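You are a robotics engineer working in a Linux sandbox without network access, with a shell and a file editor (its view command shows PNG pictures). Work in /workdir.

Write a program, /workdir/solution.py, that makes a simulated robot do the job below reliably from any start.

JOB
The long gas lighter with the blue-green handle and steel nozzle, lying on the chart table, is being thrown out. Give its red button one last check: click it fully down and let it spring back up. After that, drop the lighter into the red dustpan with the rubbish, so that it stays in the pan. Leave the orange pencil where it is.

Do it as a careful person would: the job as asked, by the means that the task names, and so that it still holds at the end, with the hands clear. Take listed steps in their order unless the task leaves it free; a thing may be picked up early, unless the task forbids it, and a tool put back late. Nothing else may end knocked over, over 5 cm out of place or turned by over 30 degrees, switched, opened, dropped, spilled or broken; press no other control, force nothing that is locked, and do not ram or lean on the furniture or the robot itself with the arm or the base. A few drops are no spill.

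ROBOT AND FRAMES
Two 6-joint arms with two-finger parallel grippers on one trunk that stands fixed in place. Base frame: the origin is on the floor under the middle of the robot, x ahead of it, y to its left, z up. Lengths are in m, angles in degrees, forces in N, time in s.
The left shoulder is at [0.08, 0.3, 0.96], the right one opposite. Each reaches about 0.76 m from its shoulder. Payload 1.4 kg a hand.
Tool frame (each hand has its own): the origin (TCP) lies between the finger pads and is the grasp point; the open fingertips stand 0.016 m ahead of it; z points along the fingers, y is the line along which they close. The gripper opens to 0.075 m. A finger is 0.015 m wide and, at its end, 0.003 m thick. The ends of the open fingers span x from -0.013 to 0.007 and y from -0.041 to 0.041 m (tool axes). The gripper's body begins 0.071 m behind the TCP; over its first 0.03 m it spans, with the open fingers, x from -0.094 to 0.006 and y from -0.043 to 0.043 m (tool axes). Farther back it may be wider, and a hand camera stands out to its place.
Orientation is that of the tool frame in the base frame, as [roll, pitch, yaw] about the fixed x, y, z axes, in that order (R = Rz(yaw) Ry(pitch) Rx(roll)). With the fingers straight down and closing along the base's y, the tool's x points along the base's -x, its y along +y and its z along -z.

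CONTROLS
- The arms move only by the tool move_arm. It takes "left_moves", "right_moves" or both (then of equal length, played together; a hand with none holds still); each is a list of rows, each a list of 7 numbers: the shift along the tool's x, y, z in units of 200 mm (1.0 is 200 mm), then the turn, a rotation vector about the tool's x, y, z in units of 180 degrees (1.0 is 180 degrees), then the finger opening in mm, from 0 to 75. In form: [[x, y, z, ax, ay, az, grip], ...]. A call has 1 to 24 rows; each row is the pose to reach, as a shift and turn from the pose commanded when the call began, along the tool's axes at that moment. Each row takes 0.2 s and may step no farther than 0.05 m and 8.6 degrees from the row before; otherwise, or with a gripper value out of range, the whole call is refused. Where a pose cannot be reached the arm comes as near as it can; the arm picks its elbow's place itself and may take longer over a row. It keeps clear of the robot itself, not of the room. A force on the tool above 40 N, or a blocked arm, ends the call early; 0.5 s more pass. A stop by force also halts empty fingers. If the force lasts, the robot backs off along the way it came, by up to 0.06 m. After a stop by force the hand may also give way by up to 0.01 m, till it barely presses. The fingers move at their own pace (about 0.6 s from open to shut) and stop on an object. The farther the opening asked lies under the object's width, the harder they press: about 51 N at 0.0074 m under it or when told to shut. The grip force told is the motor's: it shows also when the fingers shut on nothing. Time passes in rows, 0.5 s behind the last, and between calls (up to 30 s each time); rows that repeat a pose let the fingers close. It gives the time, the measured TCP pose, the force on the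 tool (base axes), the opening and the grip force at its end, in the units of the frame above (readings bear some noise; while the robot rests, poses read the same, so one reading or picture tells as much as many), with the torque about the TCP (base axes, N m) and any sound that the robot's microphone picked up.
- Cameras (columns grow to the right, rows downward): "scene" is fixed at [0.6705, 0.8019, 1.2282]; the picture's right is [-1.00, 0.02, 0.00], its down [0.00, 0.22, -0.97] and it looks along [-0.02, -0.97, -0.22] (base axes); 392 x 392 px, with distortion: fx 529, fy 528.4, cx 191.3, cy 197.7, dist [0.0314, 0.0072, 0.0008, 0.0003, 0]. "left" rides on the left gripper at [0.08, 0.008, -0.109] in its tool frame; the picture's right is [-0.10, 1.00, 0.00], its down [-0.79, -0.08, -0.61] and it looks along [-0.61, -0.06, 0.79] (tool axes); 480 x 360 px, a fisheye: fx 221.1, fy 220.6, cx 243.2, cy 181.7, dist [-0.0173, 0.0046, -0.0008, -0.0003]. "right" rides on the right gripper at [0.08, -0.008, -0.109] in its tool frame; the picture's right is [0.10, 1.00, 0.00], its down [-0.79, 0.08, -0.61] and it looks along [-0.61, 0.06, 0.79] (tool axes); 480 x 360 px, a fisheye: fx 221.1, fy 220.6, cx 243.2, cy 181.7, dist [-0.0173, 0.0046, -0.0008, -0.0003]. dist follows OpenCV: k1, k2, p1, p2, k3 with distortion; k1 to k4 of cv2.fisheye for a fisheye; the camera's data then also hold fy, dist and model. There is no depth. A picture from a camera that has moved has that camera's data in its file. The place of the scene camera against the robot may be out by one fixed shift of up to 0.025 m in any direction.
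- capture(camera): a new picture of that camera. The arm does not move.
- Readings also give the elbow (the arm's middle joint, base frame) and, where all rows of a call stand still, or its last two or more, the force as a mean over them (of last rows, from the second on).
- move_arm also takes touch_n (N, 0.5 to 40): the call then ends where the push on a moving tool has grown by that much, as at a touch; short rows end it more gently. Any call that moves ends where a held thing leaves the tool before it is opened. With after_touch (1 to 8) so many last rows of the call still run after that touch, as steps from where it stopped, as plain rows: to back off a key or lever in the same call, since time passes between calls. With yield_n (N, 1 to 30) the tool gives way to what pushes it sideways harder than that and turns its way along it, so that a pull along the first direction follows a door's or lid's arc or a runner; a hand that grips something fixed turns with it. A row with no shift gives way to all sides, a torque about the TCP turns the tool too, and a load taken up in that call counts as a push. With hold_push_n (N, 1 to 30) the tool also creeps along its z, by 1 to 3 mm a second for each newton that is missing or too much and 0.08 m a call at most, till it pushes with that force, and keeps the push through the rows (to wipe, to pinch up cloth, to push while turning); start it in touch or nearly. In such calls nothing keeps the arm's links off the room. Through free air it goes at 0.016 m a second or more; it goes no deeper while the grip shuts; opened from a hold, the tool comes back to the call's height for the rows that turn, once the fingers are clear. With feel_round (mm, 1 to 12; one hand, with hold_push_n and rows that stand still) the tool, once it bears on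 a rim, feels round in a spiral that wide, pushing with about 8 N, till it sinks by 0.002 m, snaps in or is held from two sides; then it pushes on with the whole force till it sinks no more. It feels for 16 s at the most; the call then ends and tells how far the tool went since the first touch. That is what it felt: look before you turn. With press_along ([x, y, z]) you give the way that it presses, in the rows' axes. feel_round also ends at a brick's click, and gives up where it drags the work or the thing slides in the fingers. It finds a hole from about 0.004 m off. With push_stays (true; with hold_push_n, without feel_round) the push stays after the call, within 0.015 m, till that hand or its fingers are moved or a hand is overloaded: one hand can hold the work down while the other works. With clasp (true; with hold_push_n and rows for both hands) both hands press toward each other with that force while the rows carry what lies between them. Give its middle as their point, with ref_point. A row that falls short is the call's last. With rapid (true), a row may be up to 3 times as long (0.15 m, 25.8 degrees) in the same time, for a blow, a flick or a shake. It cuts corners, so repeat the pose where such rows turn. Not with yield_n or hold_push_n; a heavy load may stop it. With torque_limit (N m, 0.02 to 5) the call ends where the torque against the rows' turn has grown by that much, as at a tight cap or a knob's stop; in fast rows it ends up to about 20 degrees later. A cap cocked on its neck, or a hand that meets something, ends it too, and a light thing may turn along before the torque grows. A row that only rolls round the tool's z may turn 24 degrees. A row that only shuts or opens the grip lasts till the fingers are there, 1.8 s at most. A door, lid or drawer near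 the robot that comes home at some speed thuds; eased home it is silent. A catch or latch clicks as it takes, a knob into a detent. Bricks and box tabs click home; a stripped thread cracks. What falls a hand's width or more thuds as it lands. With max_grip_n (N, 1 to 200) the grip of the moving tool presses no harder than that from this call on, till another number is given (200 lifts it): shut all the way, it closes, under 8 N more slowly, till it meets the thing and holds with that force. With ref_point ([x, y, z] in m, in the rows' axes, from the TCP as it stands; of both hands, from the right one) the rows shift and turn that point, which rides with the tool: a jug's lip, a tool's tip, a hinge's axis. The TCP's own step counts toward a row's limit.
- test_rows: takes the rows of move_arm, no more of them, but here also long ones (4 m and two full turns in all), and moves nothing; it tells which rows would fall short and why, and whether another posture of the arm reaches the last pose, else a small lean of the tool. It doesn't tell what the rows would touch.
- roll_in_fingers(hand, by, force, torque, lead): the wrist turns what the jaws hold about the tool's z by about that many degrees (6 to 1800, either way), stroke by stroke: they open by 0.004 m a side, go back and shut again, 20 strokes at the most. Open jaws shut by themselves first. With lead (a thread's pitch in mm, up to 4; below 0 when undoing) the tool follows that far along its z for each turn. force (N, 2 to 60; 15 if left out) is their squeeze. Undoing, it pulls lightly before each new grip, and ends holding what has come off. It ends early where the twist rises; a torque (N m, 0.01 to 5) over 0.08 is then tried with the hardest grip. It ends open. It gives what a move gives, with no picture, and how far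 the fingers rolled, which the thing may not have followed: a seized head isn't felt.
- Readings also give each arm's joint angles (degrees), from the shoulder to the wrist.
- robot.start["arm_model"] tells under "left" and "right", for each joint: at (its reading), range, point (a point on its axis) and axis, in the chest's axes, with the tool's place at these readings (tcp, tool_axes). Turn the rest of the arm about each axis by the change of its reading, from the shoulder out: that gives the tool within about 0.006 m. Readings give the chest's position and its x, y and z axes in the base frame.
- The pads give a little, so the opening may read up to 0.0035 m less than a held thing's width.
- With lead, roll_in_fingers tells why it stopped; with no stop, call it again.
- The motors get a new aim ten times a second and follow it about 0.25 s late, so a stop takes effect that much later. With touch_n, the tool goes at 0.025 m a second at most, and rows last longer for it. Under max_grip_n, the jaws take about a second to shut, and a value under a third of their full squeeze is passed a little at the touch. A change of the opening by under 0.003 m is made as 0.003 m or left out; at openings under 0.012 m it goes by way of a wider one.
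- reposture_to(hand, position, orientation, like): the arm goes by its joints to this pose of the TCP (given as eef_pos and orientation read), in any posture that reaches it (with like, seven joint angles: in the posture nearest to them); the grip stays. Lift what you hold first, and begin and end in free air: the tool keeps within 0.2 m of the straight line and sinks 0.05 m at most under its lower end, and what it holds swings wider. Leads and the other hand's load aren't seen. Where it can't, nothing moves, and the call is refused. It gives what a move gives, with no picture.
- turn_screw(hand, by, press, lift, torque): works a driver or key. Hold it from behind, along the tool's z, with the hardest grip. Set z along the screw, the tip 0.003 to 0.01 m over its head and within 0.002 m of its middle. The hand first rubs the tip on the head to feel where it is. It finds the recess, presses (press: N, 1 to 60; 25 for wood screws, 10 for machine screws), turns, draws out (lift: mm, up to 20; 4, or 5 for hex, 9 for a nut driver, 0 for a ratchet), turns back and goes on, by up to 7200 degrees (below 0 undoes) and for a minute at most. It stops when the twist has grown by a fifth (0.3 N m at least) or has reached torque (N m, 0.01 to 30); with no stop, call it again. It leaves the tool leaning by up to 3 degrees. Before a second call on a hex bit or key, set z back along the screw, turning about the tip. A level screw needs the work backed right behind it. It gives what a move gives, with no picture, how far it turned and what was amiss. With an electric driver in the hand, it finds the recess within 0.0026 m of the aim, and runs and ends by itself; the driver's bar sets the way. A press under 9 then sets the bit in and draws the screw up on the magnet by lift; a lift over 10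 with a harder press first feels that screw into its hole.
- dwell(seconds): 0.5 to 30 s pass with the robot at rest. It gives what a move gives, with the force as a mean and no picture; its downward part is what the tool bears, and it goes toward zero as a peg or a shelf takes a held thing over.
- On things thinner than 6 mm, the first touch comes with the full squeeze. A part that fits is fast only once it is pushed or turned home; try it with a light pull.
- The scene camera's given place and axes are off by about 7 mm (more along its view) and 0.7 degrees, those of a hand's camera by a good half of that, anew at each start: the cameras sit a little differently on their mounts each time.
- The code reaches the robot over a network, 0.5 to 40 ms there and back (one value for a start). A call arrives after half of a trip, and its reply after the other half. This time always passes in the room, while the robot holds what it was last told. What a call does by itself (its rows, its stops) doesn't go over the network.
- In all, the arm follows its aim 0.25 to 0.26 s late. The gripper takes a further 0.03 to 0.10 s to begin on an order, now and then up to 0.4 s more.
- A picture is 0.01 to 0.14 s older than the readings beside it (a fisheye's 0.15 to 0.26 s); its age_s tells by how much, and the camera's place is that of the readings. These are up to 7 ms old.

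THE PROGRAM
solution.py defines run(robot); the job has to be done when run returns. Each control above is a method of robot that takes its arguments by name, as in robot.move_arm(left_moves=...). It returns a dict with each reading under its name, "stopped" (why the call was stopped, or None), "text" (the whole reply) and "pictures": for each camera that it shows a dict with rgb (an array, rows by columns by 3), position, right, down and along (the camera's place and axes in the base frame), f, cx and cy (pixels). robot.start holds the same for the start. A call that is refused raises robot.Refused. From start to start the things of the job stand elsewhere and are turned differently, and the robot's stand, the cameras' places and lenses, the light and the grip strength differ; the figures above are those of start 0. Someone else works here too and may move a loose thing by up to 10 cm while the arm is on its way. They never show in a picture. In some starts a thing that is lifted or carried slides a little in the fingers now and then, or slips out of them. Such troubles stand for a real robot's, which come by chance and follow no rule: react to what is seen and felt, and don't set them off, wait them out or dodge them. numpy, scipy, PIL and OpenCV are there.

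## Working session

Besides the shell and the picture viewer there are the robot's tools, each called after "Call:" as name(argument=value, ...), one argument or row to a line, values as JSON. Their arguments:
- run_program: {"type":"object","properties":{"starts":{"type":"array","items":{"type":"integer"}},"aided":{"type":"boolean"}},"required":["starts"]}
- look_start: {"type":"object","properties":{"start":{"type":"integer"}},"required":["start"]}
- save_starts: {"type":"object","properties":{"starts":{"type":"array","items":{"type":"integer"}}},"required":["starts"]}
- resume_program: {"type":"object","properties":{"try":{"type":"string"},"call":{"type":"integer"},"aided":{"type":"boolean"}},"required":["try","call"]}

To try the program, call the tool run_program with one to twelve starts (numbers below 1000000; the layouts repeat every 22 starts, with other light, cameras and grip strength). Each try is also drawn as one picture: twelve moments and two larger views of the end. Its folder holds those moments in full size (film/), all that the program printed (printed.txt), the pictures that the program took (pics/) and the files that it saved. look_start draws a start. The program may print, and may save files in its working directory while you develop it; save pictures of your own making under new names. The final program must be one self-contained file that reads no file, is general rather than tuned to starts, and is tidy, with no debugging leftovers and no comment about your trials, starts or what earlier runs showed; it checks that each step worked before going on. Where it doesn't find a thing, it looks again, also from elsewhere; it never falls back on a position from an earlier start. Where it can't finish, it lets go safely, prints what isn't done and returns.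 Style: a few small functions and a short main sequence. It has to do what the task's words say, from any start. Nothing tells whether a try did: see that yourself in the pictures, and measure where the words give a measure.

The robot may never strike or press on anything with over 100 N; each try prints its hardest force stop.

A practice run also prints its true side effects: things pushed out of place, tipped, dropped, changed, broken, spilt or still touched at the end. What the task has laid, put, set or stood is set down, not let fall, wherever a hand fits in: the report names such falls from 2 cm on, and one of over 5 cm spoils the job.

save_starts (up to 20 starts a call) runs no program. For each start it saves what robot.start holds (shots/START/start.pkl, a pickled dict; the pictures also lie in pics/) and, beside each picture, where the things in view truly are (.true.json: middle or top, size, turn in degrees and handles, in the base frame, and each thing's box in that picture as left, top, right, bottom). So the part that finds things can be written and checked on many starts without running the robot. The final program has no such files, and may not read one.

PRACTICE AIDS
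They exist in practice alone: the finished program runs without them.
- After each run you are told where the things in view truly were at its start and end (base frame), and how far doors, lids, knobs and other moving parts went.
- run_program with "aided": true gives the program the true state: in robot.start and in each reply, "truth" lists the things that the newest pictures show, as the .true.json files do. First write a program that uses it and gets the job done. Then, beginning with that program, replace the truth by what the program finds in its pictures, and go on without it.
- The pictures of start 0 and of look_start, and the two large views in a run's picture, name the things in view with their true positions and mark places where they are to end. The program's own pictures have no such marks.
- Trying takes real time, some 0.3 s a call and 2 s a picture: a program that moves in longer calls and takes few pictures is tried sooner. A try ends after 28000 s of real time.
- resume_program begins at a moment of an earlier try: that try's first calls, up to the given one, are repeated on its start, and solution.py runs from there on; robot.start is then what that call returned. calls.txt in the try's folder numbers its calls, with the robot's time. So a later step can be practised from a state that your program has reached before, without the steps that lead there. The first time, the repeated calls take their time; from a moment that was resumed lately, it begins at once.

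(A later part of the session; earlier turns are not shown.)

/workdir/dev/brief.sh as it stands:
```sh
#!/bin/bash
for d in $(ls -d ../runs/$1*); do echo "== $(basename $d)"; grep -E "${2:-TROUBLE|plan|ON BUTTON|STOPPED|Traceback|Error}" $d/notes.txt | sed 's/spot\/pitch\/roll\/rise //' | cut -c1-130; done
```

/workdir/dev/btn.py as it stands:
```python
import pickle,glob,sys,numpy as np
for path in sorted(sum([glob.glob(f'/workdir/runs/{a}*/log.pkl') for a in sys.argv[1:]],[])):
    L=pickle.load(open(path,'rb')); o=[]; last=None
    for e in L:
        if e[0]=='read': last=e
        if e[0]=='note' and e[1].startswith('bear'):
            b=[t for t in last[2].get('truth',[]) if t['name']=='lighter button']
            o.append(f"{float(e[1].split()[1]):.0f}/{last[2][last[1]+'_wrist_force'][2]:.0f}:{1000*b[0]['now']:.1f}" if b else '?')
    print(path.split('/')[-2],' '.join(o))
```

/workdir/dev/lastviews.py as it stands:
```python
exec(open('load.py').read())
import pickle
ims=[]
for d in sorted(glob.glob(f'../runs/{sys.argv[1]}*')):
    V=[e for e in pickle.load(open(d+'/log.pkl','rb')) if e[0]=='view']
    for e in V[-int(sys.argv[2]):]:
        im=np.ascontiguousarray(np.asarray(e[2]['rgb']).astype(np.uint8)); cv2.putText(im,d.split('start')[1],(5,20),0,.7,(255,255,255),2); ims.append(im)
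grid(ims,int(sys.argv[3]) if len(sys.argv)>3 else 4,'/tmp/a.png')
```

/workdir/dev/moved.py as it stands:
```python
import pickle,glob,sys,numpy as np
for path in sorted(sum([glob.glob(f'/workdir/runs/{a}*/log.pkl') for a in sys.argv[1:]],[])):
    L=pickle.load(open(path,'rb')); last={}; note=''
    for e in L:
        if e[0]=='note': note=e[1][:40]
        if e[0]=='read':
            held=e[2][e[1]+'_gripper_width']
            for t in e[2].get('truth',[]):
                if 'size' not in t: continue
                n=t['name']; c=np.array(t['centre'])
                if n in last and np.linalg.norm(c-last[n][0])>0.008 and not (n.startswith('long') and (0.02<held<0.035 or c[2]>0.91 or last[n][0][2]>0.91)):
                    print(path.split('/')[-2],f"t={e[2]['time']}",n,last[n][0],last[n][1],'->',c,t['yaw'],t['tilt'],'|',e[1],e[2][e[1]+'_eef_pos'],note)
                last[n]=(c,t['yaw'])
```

Call:
run_program(
  starts=[120,122,123,124,125,126,127,130,140],
  aided=true,
)

```text
start 120: the program ran to its end; ended at 85 s after 64 calls; force stops 0; side effects: none; picture: runs/020_start120/film.png
truly, at the start (base frame, m): lighter button middle [0.602, 0.284, 0.909], slid to -0.0 (shut 0.0, open 0.003); long gas lighter middle [0.575, 0.267, 0.892], turned -148.0 degrees; dustpan middle [0.644, -0.04, 0.912], turned 90.0 degrees; pilot book door latch middle [0.405, -0.158, 0.84], turned to 0.0 degrees (shut 0.0, open 90.0); portable radio middle [0.65, -0.3, 1.015], turned -90.0 degrees; top navigation drawer middle [0.581, 0.11, 0.724], slid to 0.0 (shut 0.0, open 0.336); pilot book door middle [0.421, -0.239, 0.476], turned to 0.0 degrees (shut 0.0, open 105.0); harbour chart middle [0.6, 0.64, 0.88], its own corners [[0.439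, 0.842, 0.88], [0.461, 0.422, 0.88], [0.761, 0.438, 0.881], [0.739, 0.858, 0.88]], 100% lying open
truly, at the end (base frame, m): lighter button middle [0.636, 0.002, 0.913], slid to -0.0 (shut 0.0, open 0.003); long gas lighter middle [0.657, 0.026, 0.896], turned 49.0 degrees; dustpan middle [0.644, -0.04, 0.912], turned 90.0 degrees; pilot book door latch middle [0.405, -0.158, 0.84], turned to 0.0 degrees (shut 0.0, open 90.0); portable radio middle [0.65, -0.3, 1.015], turned -90.0 degrees
truly, parts that move: lighter button slides from 0 (shut) to 3 (open) mm: -0 at the start, -0 to 3 on the way, -0 at the end; pilot book door latch turns from 0 (shut) to 90 (open) degrees: 0 at the start, 0 to 0 on the way, 0 at the end; top navigation drawer slides from 0 (shut) to 336 (open) mm: 0 at the start, 0 to 0 on the way, 0 at the end; pilot book door turns from 0 (shut) to 105 (open) degrees: 0 at the start, 0 to 0 on the way, 0 at the end; plotter power button slides from 0 (shut) to 3 (open) mm: -0 at the start, -0 to -0 on the way, -0 at the end; plotter mark button slides from 0 (shut) to 3 (open) mm: -0 at the start, -0 to -0 on the way, -0 at the end; plotter clear button slides from 0 (shut) to 3 (open) mm: -0 at the start, -0 to -0 on the way, -0 at the end; print button slides from 0 (shut) to 3 (open) mm: -0 at the start, -0 to -0 on the way, -0 at the end
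cpu 7

start 122: the program ran to its end; ended at 146 s after 105 calls; force stops 0; side effects: none; picture: runs/020_start122/film.png
truly, at the start (base frame, m): lighter button middle [0.387, 0.075, 0.909], slid to -0.0 (shut 0.0, open 0.003); long gas lighter middle [0.387, 0.042, 0.892], turned -90.0 degrees; dustpan middle [0.56, -0.165, 0.912], turned -90.0 degrees; pilot book door latch middle [0.355, -0.258, 0.84], turned to 0.0 degrees (shut 0.0, open 90.0); chart pencil middle [0.567, 0.18, 0.884], turned -90.0 degrees; portable radio middle [0.6, -0.4, 1.015], turned -90.0 degrees; harbour chart middle [0.55, 0.54, 0.88], its own corners [[0.389, 0.742, 0.88], [0.411, 0.322, 0.88], [0.711, 0.338, 0.881], [0.689, 0.758, 0.88]], 100% lying open; top chart drawer middle [0.528, 0.53, 0.743], slid to 0.0 (shut 0.0, open 0.336); top navigation drawer middle [0.531, 0.01, 0.724], slid to 0.0 (shut 0.0, open 0.336); pilot book door middle [0.371, -0.339, 0.476], turned to 0.0 degrees (shut 0.0, open 105.0); fourth chart drawer middle [0.528, 0.53, 0.597], slid to -0.0 (shut 0.0, open 0.336)
truly, at the end (base frame, m): lighter button middle [0.6, -0.228, 0.913], slid to -0.0 (shut 0.0, open 0.003); long gas lighter middle [0.576, -0.25, 0.896], turned -137.0 degrees; dustpan middle [0.56, -0.165, 0.912], turned -90.0 degrees; pilot book door latch middle [0.355, -0.258, 0.84], turned to 0.0 degrees (shut 0.0, open 90.0); portable radio middle [0.6, -0.4, 1.015], turned -90.0 degrees; harbour chart middle [0.55, 0.54, 0.88], its own corners [[0.389, 0.742, 0.88], [0.411, 0.322, 0.88], [0.711, 0.338, 0.881], [0.689, 0.758, 0.88]], 100% lying open; chart pencil middle [0.567, 0.18, 0.884], turned -90.0 degrees; shoal depth knob middle [0.739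, -0.395, 1.195], turned to 0.0 degrees (shut 0.0, open 150.0)
truly, parts that move: lighter button slides from 0 (shut) to 3 (open) mm: -0 at the start, -0 to 3 on the way, -0 at the end; pilot book door latch turns from 0 (shut) to 90 (open) degrees: 0 at the start, 0 to 0 on the way, 0 at the end; top chart drawer slides from 0 (shut) to 336 (open) mm: 0 at the start, 0 to 0 on the way, 0 at the end; top navigation drawer slides from 0 (shut) to 336 (open) mm: 0 at the start, 0 to 0 on the way, 0 at the end; pilot book door turns from 0 (shut) to 105 (open) degrees: 0 at the start, 0 to 0 on the way, 0 at the end; fourth chart drawer slides from 0 (shut) to 336 (open) mm: -0 at the start, -0 to -0 on the way, -0 at the end; plotter power button slides from 0 (shut) to 3 (open) mm: -0 at the start, -0 to -0 on the way, -0 at the end; plotter mark button slides from 0 (shut) to 3 (open) mm: -0 at the start, -0 to -0 on the way, -0 at the end
cpu 21

start 123: the program ran to its end; ended at 130 s after 90 calls; force stops 0; side effects: none; picture: runs/020_start123/film.png
truly, at the start (base frame, m): lighter button middle [0.551, 0.032, 0.909], slid to -0.0 (shut 0.0, open 0.003); long gas lighter middle [0.556, 0.0, 0.892], turned -83.0 degrees; dustpan middle [0.726, -0.052, 0.912], turned -90.0 degrees; pilot book door latch middle [0.455, -0.208, 0.84], turned to 0.0 degrees (shut 0.0, open 90.0); portable radio middle [0.7, -0.35, 1.015], turned -90.0 degrees; top navigation drawer middle [0.631, 0.06, 0.724], slid to 0.0 (shut 0.0, open 0.336); chart pencil middle [0.769, 0.23, 0.884], turned -90.0 degrees; harbour chart middle [0.65, 0.59, 0.88], its own corners [[0.489, 0.792, 0.88], [0.511, 0.372, 0.88], [0.811, 0.388, 0.881], [0.789,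 0.808, 0.88]], 100% lying open; top chart drawer middle [0.628, 0.58, 0.743], slid to 0.0 (shut 0.0, open 0.336); pilot book door middle [0.471, -0.289, 0.476], turned to 0.0 degrees (shut 0.0, open 105.0)
truly, at the end (base frame, m): lighter button middle [0.733, -0.132, 0.913], slid to -0.0 (shut 0.0, open 0.003); long gas lighter middle [0.712, -0.158, 0.896], turned -129.0 degrees; dustpan middle [0.726, -0.052, 0.912], turned -90.0 degrees; pilot book door latch middle [0.455, -0.208, 0.84], turned to 0.0 degrees (shut 0.0, open 90.0); portable radio middle [0.7, -0.35, 1.015], turned -90.0 degrees
truly, parts that move: lighter button slides from 0 (shut) to 3 (open) mm: -0 at the start, -0 to 3 on the way, -0 at the end; pilot book door latch turns from 0 (shut) to 90 (open) degrees: 0 at the start, 0 to 0 on the way, 0 at the end; top navigation drawer slides from 0 (shut) to 336 (open) mm: 0 at the start, 0 to 0 on the way, 0 at the end; top chart drawer slides from 0 (shut) to 336 (open) mm: 0 at the start, 0 to 0 on the way, 0 at the end; pilot book door turns from 0 (shut) to 105 (open) degrees: 0 at the start, 0 to 0 on the way, 0 at the end; plotter clear button slides from 0 (shut) to 3 (open) mm: -0 at the start, -0 to -0 on the way, -0 at the end; plotter mark button slides from 0 (shut) to 3 (open) mm: -0 at the start, -0 to -0 on the way, -0 at the end; plotter power button slides from 0 (shut) to 3 (open) mm: -0 at the start, -0 to -0 on the way, -0 at the end
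cpu 22

start 124: the program ran to its end; ended at 88 s after 69 calls; force stops 0; side effects: none; picture: runs/020_start124/film.png
truly, at the start (base frame, m): lighter button middle [0.487, 0.125, 0.909], slid to -0.0 (shut 0.0, open 0.003); long gas lighter middle [0.487, 0.092, 0.892], turned -90.0 degrees; dustpan middle [0.647, -0.083, 0.912], turned -91.0 degrees; pilot book door latch middle [0.455, -0.208, 0.84], turned to 0.0 degrees (shut 0.0, open 90.0); chart pencil middle [0.667, 0.23, 0.884], turned -90.0 degrees; portable radio middle [0.7, -0.35, 1.015], turned -90.0 degrees; top navigation drawer middle [0.631, 0.06, 0.724], slid to 0.0 (shut 0.0, open 0.336); harbour chart middle [0.65, 0.59, 0.88], its own corners [[0.489, 0.792, 0.88], [0.511, 0.372, 0.88], [0.811, 0.388, 0.881], [0.789, 0.808, 0.88]], 100% lying open; top chart drawer middle [0.628, 0.58, 0.743], slid to 0.0 (shut 0.0, open 0.336); pilot book door middle [0.471, -0.289, 0.476], turned to 0.0 degrees (shut 0.0, open 105.0)
truly, at the end (base frame, m): lighter button middle [0.62, -0.164, 0.913], slid to -0.0 (shut 0.0, open 0.003); long gas lighter middle [0.641, -0.189, 0.896], turned -50.0 degrees; dustpan middle [0.647, -0.083, 0.912], turned -91.0 degrees; pilot book door latch middle [0.455, -0.208, 0.84], turned to 0.0 degrees (shut 0.0, open 90.0); portable radio middle [0.7, -0.35, 1.015], turned -90.0 degrees
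truly, parts that move: lighter button slides from 0 (shut) to 3 (open) mm: -0 at the start, -0 to 3 on the way, -0 at the end; pilot book door latch turns from 0 (shut) to 90 (open) degrees: 0 at the start, 0 to 0 on the way, 0 at the end; top navigation drawer slides from 0 (shut) to 336 (open) mm: 0 at the start, 0 to 0 on the way, 0 at the end; top chart drawer slides from 0 (shut) to 336 (open) mm: 0 at the start, 0 to 0 on the way, 0 at the end; pilot book door turns from 0 (shut) to 105 (open) degrees: 0 at the start, 0 to 0 on the way, 0 at the end; plotter mark button slides from 0 (shut) to 3 (open) mm: -0 at the start, -0 to -0 on the way, -0 at the end; plotter power button slides from 0 (shut) to 3 (open) mm: -0 at the start, -0 to -0 on the way, -0 at the end; plotter clear button slides from 0 (shut) to 3 (open) mm: -0 at the start, -0 to -0 on the way, -0 at the end
cpu 14

start 125: the program ran to its end; ended at 110 s after 92 calls; force stops 0; side effects: none; picture: runs/020_start125/film.png
truly, at the start (base frame, m): long gas lighter middle [0.419, 0.256, 0.892], turned 128.0 degrees; dustpan middle [0.617, -0.042, 0.912], turned 160.0 degrees; pilot book door latch middle [0.355, -0.158, 0.84], turned to 0.0 degrees (shut 0.0, open 90.0); portable radio middle [0.6, -0.3, 1.015], turned -90.0 degrees; top navigation drawer middle [0.531, 0.11, 0.724], slid to 0.0 (shut 0.0, open 0.336); pilot book door middle [0.371, -0.239, 0.476], turned to 0.0 degrees (shut 0.0, open 105.0); harbour chart middle [0.55, 0.64, 0.88], its own corners [[0.389, 0.842, 0.88], [0.411, 0.422, 0.88], [0.711, 0.438, 0.881], [0.689, 0.858, 0.88]], 100% lying open; top chart drawer middle [0.528, 0.63, 0.743], slid to 0.0 (shut 0.0, open 0.336); chart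 pencil middle [0.73, 0.28, 0.884], turned -90.0 degrees
truly, at the end (base frame, m): lighter button middle [0.572, -0.016, 0.913], slid to -0.0 (shut 0.0, open 0.003); long gas lighter middle [0.543, -0.031, 0.896], turned -153.0 degrees; dustpan middle [0.617, -0.042, 0.912], turned 160.0 degrees; portable radio middle [0.6, -0.3, 1.015], turned -90.0 degrees; pilot book door latch middle [0.355, -0.158, 0.84], turned to 0.0 degrees (shut 0.0, open 90.0); harbour chart middle [0.55, 0.64, 0.88], its own corners [[0.389, 0.842, 0.88], [0.411, 0.422, 0.88], [0.711, 0.438, 0.881], [0.689, 0.858, 0.88]], 100% lying open
truly, parts that move: pilot book door latch turns from 0 (shut) to 90 (open) degrees: 0 at the start, 0 to 0 on the way, 0 at the end; top navigation drawer slides from 0 (shut) to 336 (open) mm: 0 at the start, 0 to 0 on the way, 0 at the end; pilot book door turns from 0 (shut) to 105 (open) degrees: 0 at the start, 0 to 0 on the way, 0 at the end; top chart drawer slides from 0 (shut) to 336 (open) mm: 0 at the start, 0 to 0 on the way, 0 at the end; plotter mark button slides from 0 (shut) to 3 (open) mm: -0 at the start, -0 to -0 on the way, -0 at the end; plotter clear button slides from 0 (shut) to 3 (open) mm: -0 at the start, -0 to -0 on the way, -0 at the end; plotter power button slides from 0 (shut) to 3 (open) mm: -0 at the start, -0 to -0 on the way, -0 at the end; anchor watch knob turns from 0 (shut) to 150 (open) degrees: 0 at the start, 0 to 0 on the way, 0 at the end
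cpu 10

start 126: the program ran to its end; ended at 159 s after 111 calls; force stops 0; side effects: none; picture: runs/020_start126/film.png
truly, at the start (base frame, m): lighter button middle [0.627, 0.15, 0.909], slid to -0.0 (shut 0.0, open 0.003); long gas lighter middle [0.598, 0.166, 0.892], turned 152.0 degrees; dustpan middle [0.617, -0.152, 0.912], turned -30.0 degrees; pilot book door latch middle [0.455, -0.258, 0.84], turned to 0.0 degrees (shut 0.0, open 90.0); portable radio middle [0.7, -0.4, 1.015], turned -90.0 degrees; harbour chart middle [0.65, 0.54, 0.88], its own corners [[0.489, 0.742, 0.88], [0.511, 0.322, 0.88], [0.811, 0.338, 0.881], [0.789, 0.758, 0.88]], 100% lying open; top chart drawer middle [0.628, 0.53, 0.743], slid to 0.0 (shut 0.0, open 0.336); chart pencil middle [0.782, 0.18, 0.884], turned -90.0 degrees; top navigation drawer middle [0.631, 0.01, 0.724], slid to 0.0 (shut 0.0, open 0.336); pilot book door middle [0.471, -0.339, 0.476], turned to 0.0 degrees (shut 0.0, open 105.0); fourth chart drawer middle [0.628, 0.53, 0.597], slid to -0.0 (shut 0.0, open 0.336)
truly, at the end (base frame, m): lighter button middle [0.672, -0.199, 0.913], slid to -0.0 (shut 0.0, open 0.003); long gas lighter middle [0.703, -0.19, 0.896], turned 18.0 degrees; dustpan middle [0.617, -0.152, 0.912], turned -30.0 degrees; pilot book door latch middle [0.455, -0.258, 0.84], turned to 0.0 degrees (shut 0.0, open 90.0); portable radio middle [0.7, -0.4, 1.015], turned -90.0 degrees; harbour chart middle [0.65, 0.54, 0.88], its own corners [[0.489, 0.742, 0.88], [0.511, 0.322, 0.88], [0.811, 0.338, 0.881], [0.789, 0.758, 0.88]], 100% lying open
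truly, parts that move: lighter button slides from 0 (shut) to 3 (open) mm: -0 at the start, -0 to 3 on the way, -0 at the end; pilot book door latch turns from 0 (shut) to 90 (open) degrees: 0 at the start, 0 to 0 on the way, 0 at the end; top chart drawer slides from 0 (shut) to 336 (open) mm: 0 at the start, 0 to 0 on the way, 0 at the end; top navigation drawer slides from 0 (shut) to 336 (open) mm: 0 at the start, 0 to 0 on the way, 0 at the end; pilot book door turns from 0 (shut) to 105 (open) degrees: 0 at the start, 0 to 0 on the way, 0 at the end; fourth chart drawer slides from 0 (shut) to 336 (open) mm: -0 at the start, -0 to -0 on the way, -0 at the end; plotter power button slides from 0 (shut) to 3 (open) mm: -0 at the start, -0 to -0 on the way, -0 at the end; plotter mark button slides from 0 (shut) to 3 (open) mm: -0 at the start, -0 to -0 on the way, -0 at the end
cpu 31

start 127: the program ran to its end; ended at 79 s after 59 calls; force stops 0; side effects: none; picture: runs/020_start127/film.png
truly, at the start (base frame, m): lighter button middle [0.563, 0.187, 0.909], slid to -0.0 (shut 0.0, open 0.003); long gas lighter middle [0.532, 0.195, 0.892], turned 165.0 degrees; dustpan middle [0.602, -0.084, 0.912], turned 33.0 degrees; pilot book door latch middle [0.405, -0.208, 0.84], turned to 0.0 degrees (shut 0.0, open 90.0); portable radio middle [0.65, -0.35, 1.015], turned -90.0 degrees; top navigation drawer middle [0.581, 0.06, 0.724], slid to 0.0 (shut 0.0, open 0.336); harbour chart middle [0.6, 0.59, 0.88], its own corners [[0.439, 0.792, 0.88], [0.461, 0.372, 0.88], [0.761, 0.388, 0.881], [0.739, 0.808, 0.88]], 100% lying open; top chart drawer middle [0.578, 0.58, 0.743], slid to 0.0 (shut 0.0, open 0.336); chart pencil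 middle [0.716, 0.23, 0.884], turned -90.0 degrees; pilot book door middle [0.421, -0.289, 0.476], turned to 0.0 degrees (shut 0.0, open 105.0)
truly, at the end (base frame, m): lighter button middle [0.659, -0.076, 0.913], slid to -0.0 (shut 0.0, open 0.003); long gas lighter middle [0.663, -0.044, 0.896], turned 82.0 degrees; dustpan middle [0.602, -0.084, 0.912], turned 34.0 degrees; pilot book door latch middle [0.405, -0.208, 0.84], turned to 0.0 degrees (shut 0.0, open 90.0); portable radio middle [0.65, -0.35, 1.015], turned -90.0 degrees; harbour chart middle [0.6, 0.59, 0.88], its own corners [[0.439, 0.792, 0.88], [0.461, 0.372, 0.88], [0.761, 0.388, 0.881], [0.739, 0.808, 0.88]], 100% lying open
truly, parts that move: lighter button slides from 0 (shut) to 3 (open) mm: -0 at the start, -0 to 3 on the way, -0 at the end; pilot book door latch turns from 0 (shut) to 90 (open) degrees: 0 at the start, 0 to 0 on the way, 0 at the end; top navigation drawer slides from 0 (shut) to 336 (open) mm: 0 at the start, 0 to 0 on the way, 0 at the end; top chart drawer slides from 0 (shut) to 336 (open) mm: 0 at the start, 0 to 0 on the way, 0 at the end; pilot book door turns from 0 (shut) to 105 (open) degrees: 0 at the start, 0 to 0 on the way, 0 at the end; plotter power button slides from 0 (shut) to 3 (open) mm: -0 at the start, -0 to -0 on the way, -0 at the end; plotter mark button slides from 0 (shut) to 3 (open) mm: -0 at the start, -0 to -0 on the way, -0 at the end; plotter clear button slides from 0 (shut) to 3 (open) mm: -0 at the start, -0 to -0 on the way, -0 at the end
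cpu 8

start 130: the program ran to its end; ended at 106 s after 75 calls; force stops 0; side effects: none; picture: runs/020_start130/film.png
truly, at the start (base frame, m): lighter button middle [0.567, 0.221, 0.909], slid to -0.0 (shut 0.0, open 0.003); long gas lighter middle [0.545, 0.245, 0.892], turned 132.0 degrees; dustpan middle [0.713, -0.079, 0.912], turned -163.0 degrees; pilot book door latch middle [0.455, -0.208, 0.84], turned to 0.0 degrees (shut 0.0, open 90.0); portable radio middle [0.7, -0.35, 1.015], turned -90.0 degrees; chart pencil middle [0.731, 0.23, 0.884], turned -90.0 degrees; top navigation drawer middle [0.631, 0.06, 0.724], slid to 0.0 (shut 0.0, open 0.336); harbour chart middle [0.65, 0.59, 0.88], its own corners [[0.489, 0.792, 0.88], [0.511, 0.372, 0.88], [0.811, 0.388, 0.881], [0.789, 0.808, 0.88]], 100% lying open; top chart drawer middle [0.628, 0.58, 0.743], slid to 0.0 (shut 0.0, open 0.336); pilot book door middle [0.471, -0.289, 0.476], turned to 0.0 degrees (shut 0.0, open 105.0)
truly, at the end (base frame, m): lighter button middle [0.666, -0.092, 0.913], slid to -0.0 (shut 0.0, open 0.003); long gas lighter middle [0.651, -0.122, 0.896], turned -116.0 degrees; dustpan middle [0.713, -0.079, 0.912], turned -163.0 degrees; pilot book door latch middle [0.455, -0.208, 0.84], turned to 0.0 degrees (shut 0.0, open 90.0); portable radio middle [0.7, -0.35, 1.015], turned -90.0 degrees
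truly, parts that move: lighter button slides from 0 (shut) to 3 (open) mm: -0 at the start, -0 to 3 on the way, -0 at the end; pilot book door latch turns from 0 (shut) to 90 (open) degrees: 0 at the start, 0 to 0 on the way, 0 at the end; top navigation drawer slides from 0 (shut) to 336 (open) mm: 0 at the start, 0 to 0 on the way, 0 at the end; top chart drawer slides from 0 (shut) to 336 (open) mm: 0 at the start, 0 to 0 on the way, 0 at the end; pilot book door turns from 0 (shut) to 105 (open) degrees: 0 at the start, 0 to 0 on the way, 0 at the end; plotter power button slides from 0 (shut) to 3 (open) mm: -0 at the start, -0 to -0 on the way, -0 at the end; plotter mark button slides from 0 (shut) to 3 (open) mm: -0 at the start, -0 to -0 on the way, -0 at the end; plotter clear button slides from 0 (shut) to 3 (open) mm: -0 at the start, -0 to -0 on the way, -0 at the end
cpu 8

start 140: the program ran to its end; ended at 243 s after 132 calls; force stops 0; side effects: none; picture: runs/020_start140/film.png
truly, at the start (base frame, m): lighter button middle [0.576, 0.272, 0.909], slid to -0.0 (shut 0.0, open 0.003); long gas lighter middle [0.544, 0.278, 0.892], turned 169.0 degrees; dustpan middle [0.676, -0.059, 0.912], turned -31.0 degrees; pilot book door latch middle [0.455, -0.208, 0.84], turned to 0.0 degrees (shut 0.0, open 90.0); portable radio middle [0.7, -0.35, 1.015], turned -90.0 degrees; top navigation drawer middle [0.631, 0.06, 0.724], slid to 0.0 (shut 0.0, open 0.336); harbour chart middle [0.65, 0.59, 0.88], its own corners [[0.489, 0.792, 0.88], [0.511, 0.372, 0.88], [0.811, 0.388, 0.881], [0.789, 0.808, 0.88]], 100% lying open; top chart drawer middle [0.628, 0.58, 0.743], slid to 0.0 (shut 0.0, open 0.336); chart pencil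 middle [0.799, 0.23, 0.884], turned -90.0 degrees; pilot book door middle [0.471, -0.289, 0.476], turned to 0.0 degrees (shut 0.0, open 105.0)
truly, at the end (base frame, m): lighter button middle [0.709, -0.119, 0.913], slid to -0.0 (shut 0.0, open 0.003); long gas lighter middle [0.74, -0.109, 0.896], turned 19.0 degrees; dustpan middle [0.676, -0.059, 0.912], turned -31.0 degrees; pilot book door latch middle [0.455, -0.208, 0.84], turned to 0.0 degrees (shut 0.0, open 90.0); portable radio middle [0.7, -0.35, 1.015], turned -90.0 degrees
truly, parts that move: lighter button slides from 0 (shut) to 3 (open) mm: -0 at the start, -0 to 3 on the way, -0 at the end; pilot book door latch turns from 0 (shut) to 90 (open) degrees: 0 at the start, 0 to 0 on the way, 0 at the end; top navigation drawer slides from 0 (shut) to 336 (open) mm: 0 at the start, 0 to 0 on the way, 0 at the end; top chart drawer slides from 0 (shut) to 336 (open) mm: 0 at the start, 0 to 0 on the way, 0 at the end; pilot book door turns from 0 (shut) to 105 (open) degrees: 0 at the start, 0 to 0 on the way, 0 at the end; plotter power button slides from 0 (shut) to 3 (open) mm: -0 at the start, -0 to -0 on the way, -0 at the end; plotter mark button slides from 0 (shut) to 3 (open) mm: -0 at the start, -0 to -0 on the way, -0 at the end; plotter clear button slides from 0 (shut) to 3 (open) mm: -0 at the start, -0 to -0 on the way, -0 at the end
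cpu 81
```

```bash
cd /workdir/dev; ./brief.sh 020 "TROUBLE|CARRY|STOPPED|Traceback|Error|REANCHOR"; python btn.py 020; python moved.py 020
```

```text
== 020_start120
CARRY plan left False 5.60 1.85 (2.00 0.00 -40.00 12.00) tilts 27.83 46.96 x 8.18 roll -7.00
CARRY plan left False 4.39 0 (2.00 0.00 -40.00 14.00) tilts 27.21 47.06 x 7.69 roll -0.00
== 020_start122
TROUBLE the lighter has moved
CARRY plan right False 2.80 1.99 (0.80 0.00 0.00 0.00) tilts 36.58 36.00 x 9.11 roll -7.00
STOPPED stopped in row 4 (right hand): the held thing left the tool; the commanded pose is now the measured one
TROUBLE the right arm was stopped (stopped in row 4 (right hand): the held thing left the tool; the commanded pose is now the meas
CARRY plan right False 3.94 3.14 (0.80 0.00 0.00 0.00) tilts 36.58 36.00 x 39.11 roll -7.00
CARRY plan right False 0.81 0 (0.80 0.00 0.00 0.00) tilts 39.50 39.50 x 37.13 roll -0.00
CARRY plan right False 1.37 0 (0.80 -10.00 10.00 12.00) tilts 56.40 47.05 x 35.68 roll -0.00
== 020_start123
CARRY plan right False 10.83 5.28 (2.00 10.00 40.00 29.00) tilts 38.28 59.45 x 39.11 roll -14.00
CARRY plan right False 6.04 0 (2.00 10.00 40.00 29.00) tilts 36.86 60.03 x 38.91 roll -0.00
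STOPPED stopped in row 2 (right hand): the held thing left the tool; the commanded pose is now the measured one
TROUBLE the right arm was stopped (stopped in row 2 (right hand): the held thing left the tool; the commanded pose is now the meas
CARRY plan right False 9.24 2.80 (2.00 10.00 40.00 29.00) tilts 36.00 59.45 x 39.11 roll 0.00
CARRY plan right False 5.99 0 (4.20 0.00 40.00 14.00) tilts 36.62 52.06 x 44.51 roll -0.00
== 020_start124
CARRY plan left False 5.53 0.93 (0.80 -30.00 10.00 29.00) tilts 27.00 57.80 x 1.82 roll 0.00
CARRY plan left False 4.74 0 (0.80 -30.00 10.00 29.00) tilts 24.65 55.48 x -0.14 roll -0.00
CARRY plan left False 5.87 0 (2.00 -30.00 10.00 29.00) tilts 26.00 56.81 x 0.96 roll -0.00
== 020_start125
CARRY plan left False 2.98 0.93 (0.80 0.00 30.00 11.00) tilts 27.00 39.50 x 8.18 roll 0.00
TROUBLE the lighter is not in the fingers
CARRY plan left False 2.60 0.41 (1.40 0.00 30.00 11.00) tilts 18.00 34.55 x 7.16 roll 0.00
CARRY plan left False 2.29 0 (1.40 0.00 30.00 13.00) tilts 18.61 34.84 x 5.56 roll -0.00
== 020_start126
TROUBLE the lighter has moved
CARRY plan left True 12.98 1.73 (11.20 0.00 -10.00 2.00) tilts 36.00 37.18 x 9.11 roll 0.00
CARRY plan left True 11.30 0 (11.20 0.00 -10.00 5.00) tilts 35.55 36.75 x 9.89 roll -0.00
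CARRY plan right False 8.26 5.40 (2.10 0.00 0.00 0.00) tilts 30.17 27.00 x -33.18 roll -14.00
CARRY plan right False 2.73 0 (2.10 0.00 0.00 0.00) tilts 27.14 27.14 x -33.58 roll -0.00
== 020_start127
CARRY plan left False 7.58 2.80 (3.00 0.00 -40.00 14.00) tilts 36.00 51.70 x 39.11 roll 0.00
CARRY plan left False 6.72 0 (2.00 10.00 -40.00 29.00) tilts 34.97 58.76 x 39.36 roll -0.00
== 020_start130
TROUBLE the lighter has moved
CARRY plan left False 8.62 3.14 (2.00 -10.00 60.00 15.00) tilts 36.58 59.97 x 39.11 roll 7.00
CARRY plan left False 5.71 0 (0.80 -10.00 60.00 15.00) tilts 36.15 60.00 x 38.10 roll -0.00
== 020_start140
CARRY plan left True 25.05 0.93 (24.00 0.00 10.00 2.00) tilts 27.00 28.66 x 8.18 roll 0.00
CARRY plan left True 24.50 0 (24.40 0.00 10.00 4.00) tilts 26.78 28.46 x 8.08 roll -0.00
CARRY plan left False 17.11 2.26 (0.80 20.00 70.00 62.00) tilts 18.00 65.71 x -32.16 roll 0.00
CARRY plan left False 16.23 0 (2.30 20.00 -70.00 62.00) tilts 17.97 65.72 x -30.95 roll -0.00
CARRY plan left False 13.27 0 (2.30 0.00 -50.00 59.00) tilts 17.98 52.31 x -31.08 roll -0.00
020_start120 18/20:3.0 24/26:3.0
020_start122 18/20:3.0 24/24:3.0 26/26:3.0
020_start123 18/22:3.0 24/27:3.0 26/28:3.0
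020_start124 18/20:3.0 24/23:3.0 27/25:3.0
020_start125 18/20:3.0 24/25:3.0
020_start126 18/19:3.0 24/26:3.0
020_start127 18/20:3.0 24/25:3.0
020_start130 18/21:3.0 24/25:3.0 26/25:3.0 28/29:3.0
020_start140 18/21:3.0 24/26:3.0
020_start120 t=76.2 long gas lighter [0.651 0.034 0.906] 47.0 -> [0.657 0.026 0.896] 49.0 0 | left [0.6035, -0.0078, 0.9246] settle 0 [-0.1 -1.3 -2.7] slack 10 [-0.2
020_start122 t=30.5 long gas lighter [0.387 0.042 0.892] -90.0 -> [0.395 0.046 0.892] -90.0 0 | left [0.3866, 0.0672, 0.9604] find teal (0.98 1.00 1.00 1.56 (1.48 0.6
020_start122 t=31.5 long gas lighter [0.395 0.046 0.892] -90.0 -> [0.462 0.078 0.892] -95.0 0 | left [0.3866, 0.0672, 0.9602] settle 0 [-0.3  1.1 -1.1] slack 20 [ 2.6
020_start122 t=91.7 long gas lighter [0.463 0.079 0.894] -94.0 -> [0.475 0.081 0.892] -100.0 0 | right [0.465, 0.1474, 0.9433] before grip [ 9.2 -0.8 12.4] [ 9.1 -1.6 
020_start122 t=139.4 long gas lighter [ 0.574 -0.249  0.905] -135.0 -> [ 0.576 -0.25   0.896] -137.0 0 | right [0.6004, -0.2225, 0.9235] settle 0 [-1.  -0.1 -4.1] slack 57 [-9.3
020_start123 t=120.8 long gas lighter [ 0.702 -0.149  0.906] -129.0 -> [ 0.712 -0.158  0.896] -129.0 0 | right [0.7213, -0.124, 0.9116] settle 0 [-1.3 -0.   0.1] slack 6 [-11.7
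020_start125 t=101.1 long gas lighter [ 0.54  -0.028  0.905] -153.0 -> [ 0.543 -0.031  0.896] -153.0 0 | left [0.5978, 0.0005, 0.9189] settle 0 [ 1.4  0.4 -2.3] slack 19 [-13.
020_start126 t=21.8 long gas lighter [0.598 0.166 0.892] 152.0 -> [0.565 0.126 0.892] 149.0 0 | left [0.6249, 0.148, 0.9658] find teal (0.97 1.00 1.00 1.57 (1.58 1.1
020_start126 t=109.8 long gas lighter [0.536 0.1   0.9  ] 92.0 -> [0.533 0.099 0.892] 93.0 0 | left [0.5392, 0.0363, 0.9076] settle 0 [-0.1  0.3  3.6] slack 31 [-12.
020_start127 t=69.7 long gas lighter [ 0.656 -0.037  0.907] 77.0 -> [ 0.663 -0.044  0.896] 82.0 0 | left [0.6501, -0.0581, 0.9155] settle 0 [-0.8 -0.2 -2.6] slack 3 [ 6.3 
020_start130 t=22.6 long gas lighter [0.545 0.245 0.892] 132.0 -> [0.563 0.223 0.892] 132.0 0 | left [0.5683, 0.2165, 0.9603] find teal (0.96 1.00 1.00 1.54 (1.49 0.6
020_start130 t=23.6 long gas lighter [0.563 0.223 0.892] 132.0 -> [0.605 0.17  0.892] 131.0 0 | left [0.5686, 0.2155, 0.965] settle 0 [-0.2 -0.7 -4. ] slack 15 [4.7 
```

```bash
cd /workdir/dev; python lastviews.py 020 1 3
```

```text
(no output)
```

View /tmp/a.png

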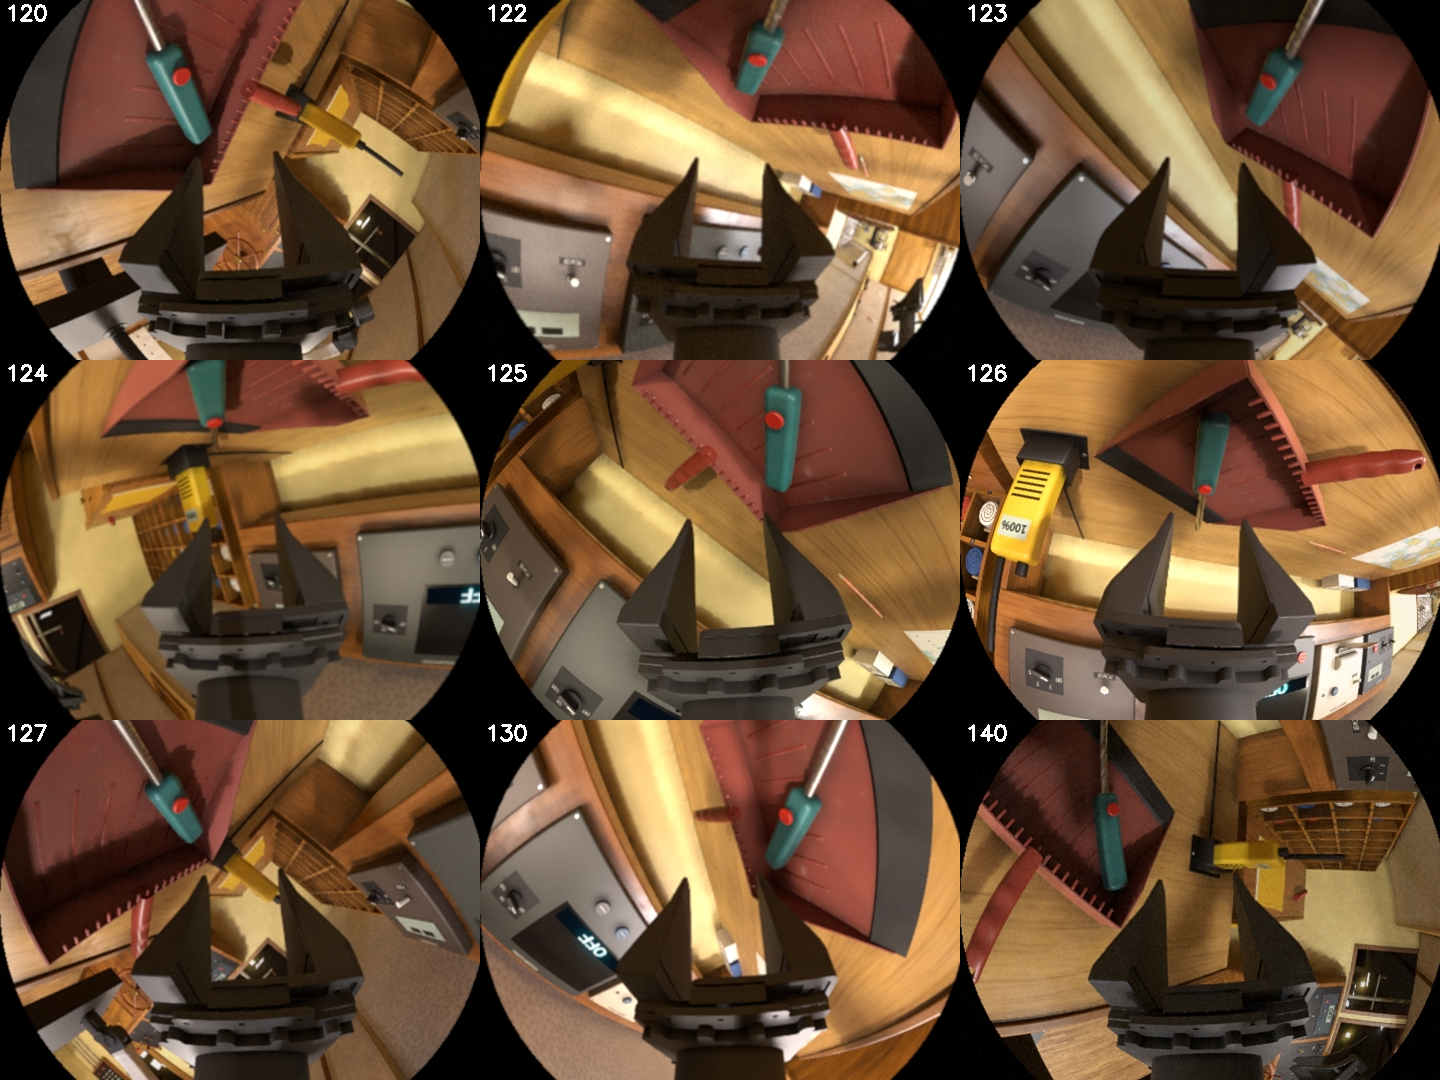

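```bash
cd /workdir/dev; grep -n "" ../runs/020_start123/notes.txt | sed -n 28,75p | cut -c1-170; cat moved.py
```

```text
28:track 0.99 0.92 0.89 [ 0.1  0.  -0.3] [-0.1 -0.   0.2]
29:tip 0.02 [37.   1.2 38.7] want [37.6  0.6 19.8]
30:CONTACT [ 0.7 -0.7 -0.6] [-4.6  2.9  1.9]
31:bear 18 [-1.7 -0.5 22.3] [547.5  34.5 915.5] True
32:bear 24.00 [-1.7  1.4 26.8] [545.7  35.4 908.6] True
33:bear 26.00 [-4.4  2.1 27.6] [545.3  34.8 908.2] True
34:CARRY plan right False 10.83 5.28 spot/pitch/roll/rise (2.00 10.00 40.00 29.00) tilts 38.28 59.45 x 39.11 roll -14.00
35:travel left 1 37.98 [ 20.6 -14.3  73.   89.4   0.   -0. ]
36:travel right 1 15.98 [ 30.1  49.1  27.8  67.3  27.2 -63.7]
37:find red None
38:find teal (0.96 1.00 1.00 1.38 (0.94 0.60 0) [551.7  68.  892. ] -82.54)
39:settle 0 [ 1.2 -0.1 -0.4] slack 7 [-7.3 -3.6 -1.1]
40:track 0.89 1.00 0.89 [1.3 1.1 1. ] [ 0.5  0.3 -0.1]
41:tip 0.04 [29.1  0.8 33.4] want [30.5  0.1 -0.8]
42:settle 0 [-0.8 -0.1 -3.8] slack 8 [-10.5  -5.   -1.1]
43:settle 1 [-0.2  0.3 -5. ] slack 8 [-1.  -0.1 -1.4]
44:settle 2 [-0.7  1.6  3.2] slack 8 [12.4  6.8  2.4]
45:track 0.85 1.00 0.89 [-0.3 -0.6  1.2] [-0.3  0.1  0.3]
46:tip 0.01 [29.7  0.3 13.1] want [30.5  0.1 -0.8]
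47:settle 0 [ 0.   1.6 -0.2] slack 4 [-8.6 -4.5 -0.3]
48:before grip [37.6 -2.9 12.1] [39.1 -3.1 12.3] [-8.6 -4.5 -0.3]
49:held 0.67 0.48 0.63 [-1.2 -1.  -0.3] [ 2.2 -0.8  0.8]
50:hold 27.40 [38.9 -0.  12.1] [ 56.9   0.  170.8]
51:CARRY plan right False 6.04 0 spot/pitch/roll/rise (2.00 10.00 40.00 29.00) tilts 36.86 60.03 x 38.91 roll -0.00
52:travel right 12 -50.00 [ 20.2  57.9  25.5  30.4  -8.4 -42. ]
53:STOPPED stopped in row 2 (right hand): the held thing left the tool; the commanded pose is now the measured one
54:TROUBLE the right arm was stopped (stopped in row 2 (right hand): the held thing left the tool; the commanded pose is now the measured one)
55:travel right 1 36.04 [26.3  4.4 56.2 87.4  0.  -0. ]
56:find red (0.90 0.96 0.88 1.31 (1.10 0.70 0) [ 731.7 -105.7  880. ] -90.37)
57:find teal (0.88 1.00 0.79 1.36 (1.26 0.60 0) [485.4  54.4 892. ] -95.77)
58:in pan [-183.   -90.4   36.1] [-245.3 -254.  -266. ]
59:room 0.44 450.00 4.00 radio 2.00 [ 705.4 -339.7  880. ]
60:CARRY plan right False 9.24 2.80 spot/pitch/roll/rise (2.00 10.00 40.00 29.00) tilts 36.00 59.45 x 39.11 roll 0.00
61:travel right 1 17.39 [ 31.4  35.   50.5  62.1  27.9 -46.9]
62:find red None
63:find teal (0.79 1.00 0.42 1.10 (0.93 1.70 0) [481.3  60.5 892. ] -96.03)
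64:settle 0 [1.3 0.5 2. ] slack 26 [-6.7 -4.1 -0.8]
65:track 0.82 1.00 0.63 [-2.1 -0.8  0.4] [-5.2  0.5 -0. ]
66:tip 0.04 [31.5 -3.5 32.8] want [30.5  0.  -4.5]
67:settle 0 [0.3 2.  2.2] slack 15 [-1.4 -0.4  0. ]
68:settle 1 [ 1.2 -0.2 -0.3] slack 15 [8.5 4.8 2.4]
69:track 0.70 1.00 0.63 [1.3 1.2 1.5] [-2.3 -0.1 -0.4]
70:tip 0.01 [29.2 -1.9  5.5] want [30.5  0.  -4.5]
71:settle 0 [2.3 1.7 3.7] slack 6 [-5.2 -2.2 -0.4]
72:settle 1 [ 2.2 -0.9  0.7] slack 6 [-2.4 -0.1 -0.9]
73:settle 2 [-0.4  0.6 -0.4] slack 6 [14.1  6.1  2.5]
74:before grip [38.6 -0.4  8.6] [39.1 -0.   9.1] [14.1  6.1  2.5]
75:held 0.60 0.51 0.89 [-5.9 -0.8 -1. ] [ 7.7 -0.3 -0.9]
import pickle,glob,sys,numpy as np
for path in sorted(sum([glob.glob(f'/workdir/runs/{a}*/log.pkl') for a in sys.argv[1:]],[])):
    L=pickle.load(open(path,'rb')); last={}; note=''
    for e in L:
        if e[0]=='note': note=e[1][:40]
        if e[0]=='read':
            held=e[2][e[1]+'_gripper_width']
            for t in e[2].get('truth',[]):
                if 'size' not in t: continue
                n=t['name']; c=np.array(t['centre'])
                if n in last and np.linalg.norm(c-last[n][0])>0.008 and not (n.startswith('long') and (0.02<held<0.035 or c[2]>0.91 or last[n][0][2]>0.91)):
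                    print(path.split('/')[-2],f"t={e[2]['time']}",n,last[n][0],last[n][1],'->',c,t['yaw'],t['tilt'],'|',e[1],e[2][e[1]+'_eef_pos'],note)
                last[n]=(c,t['yaw'])
```

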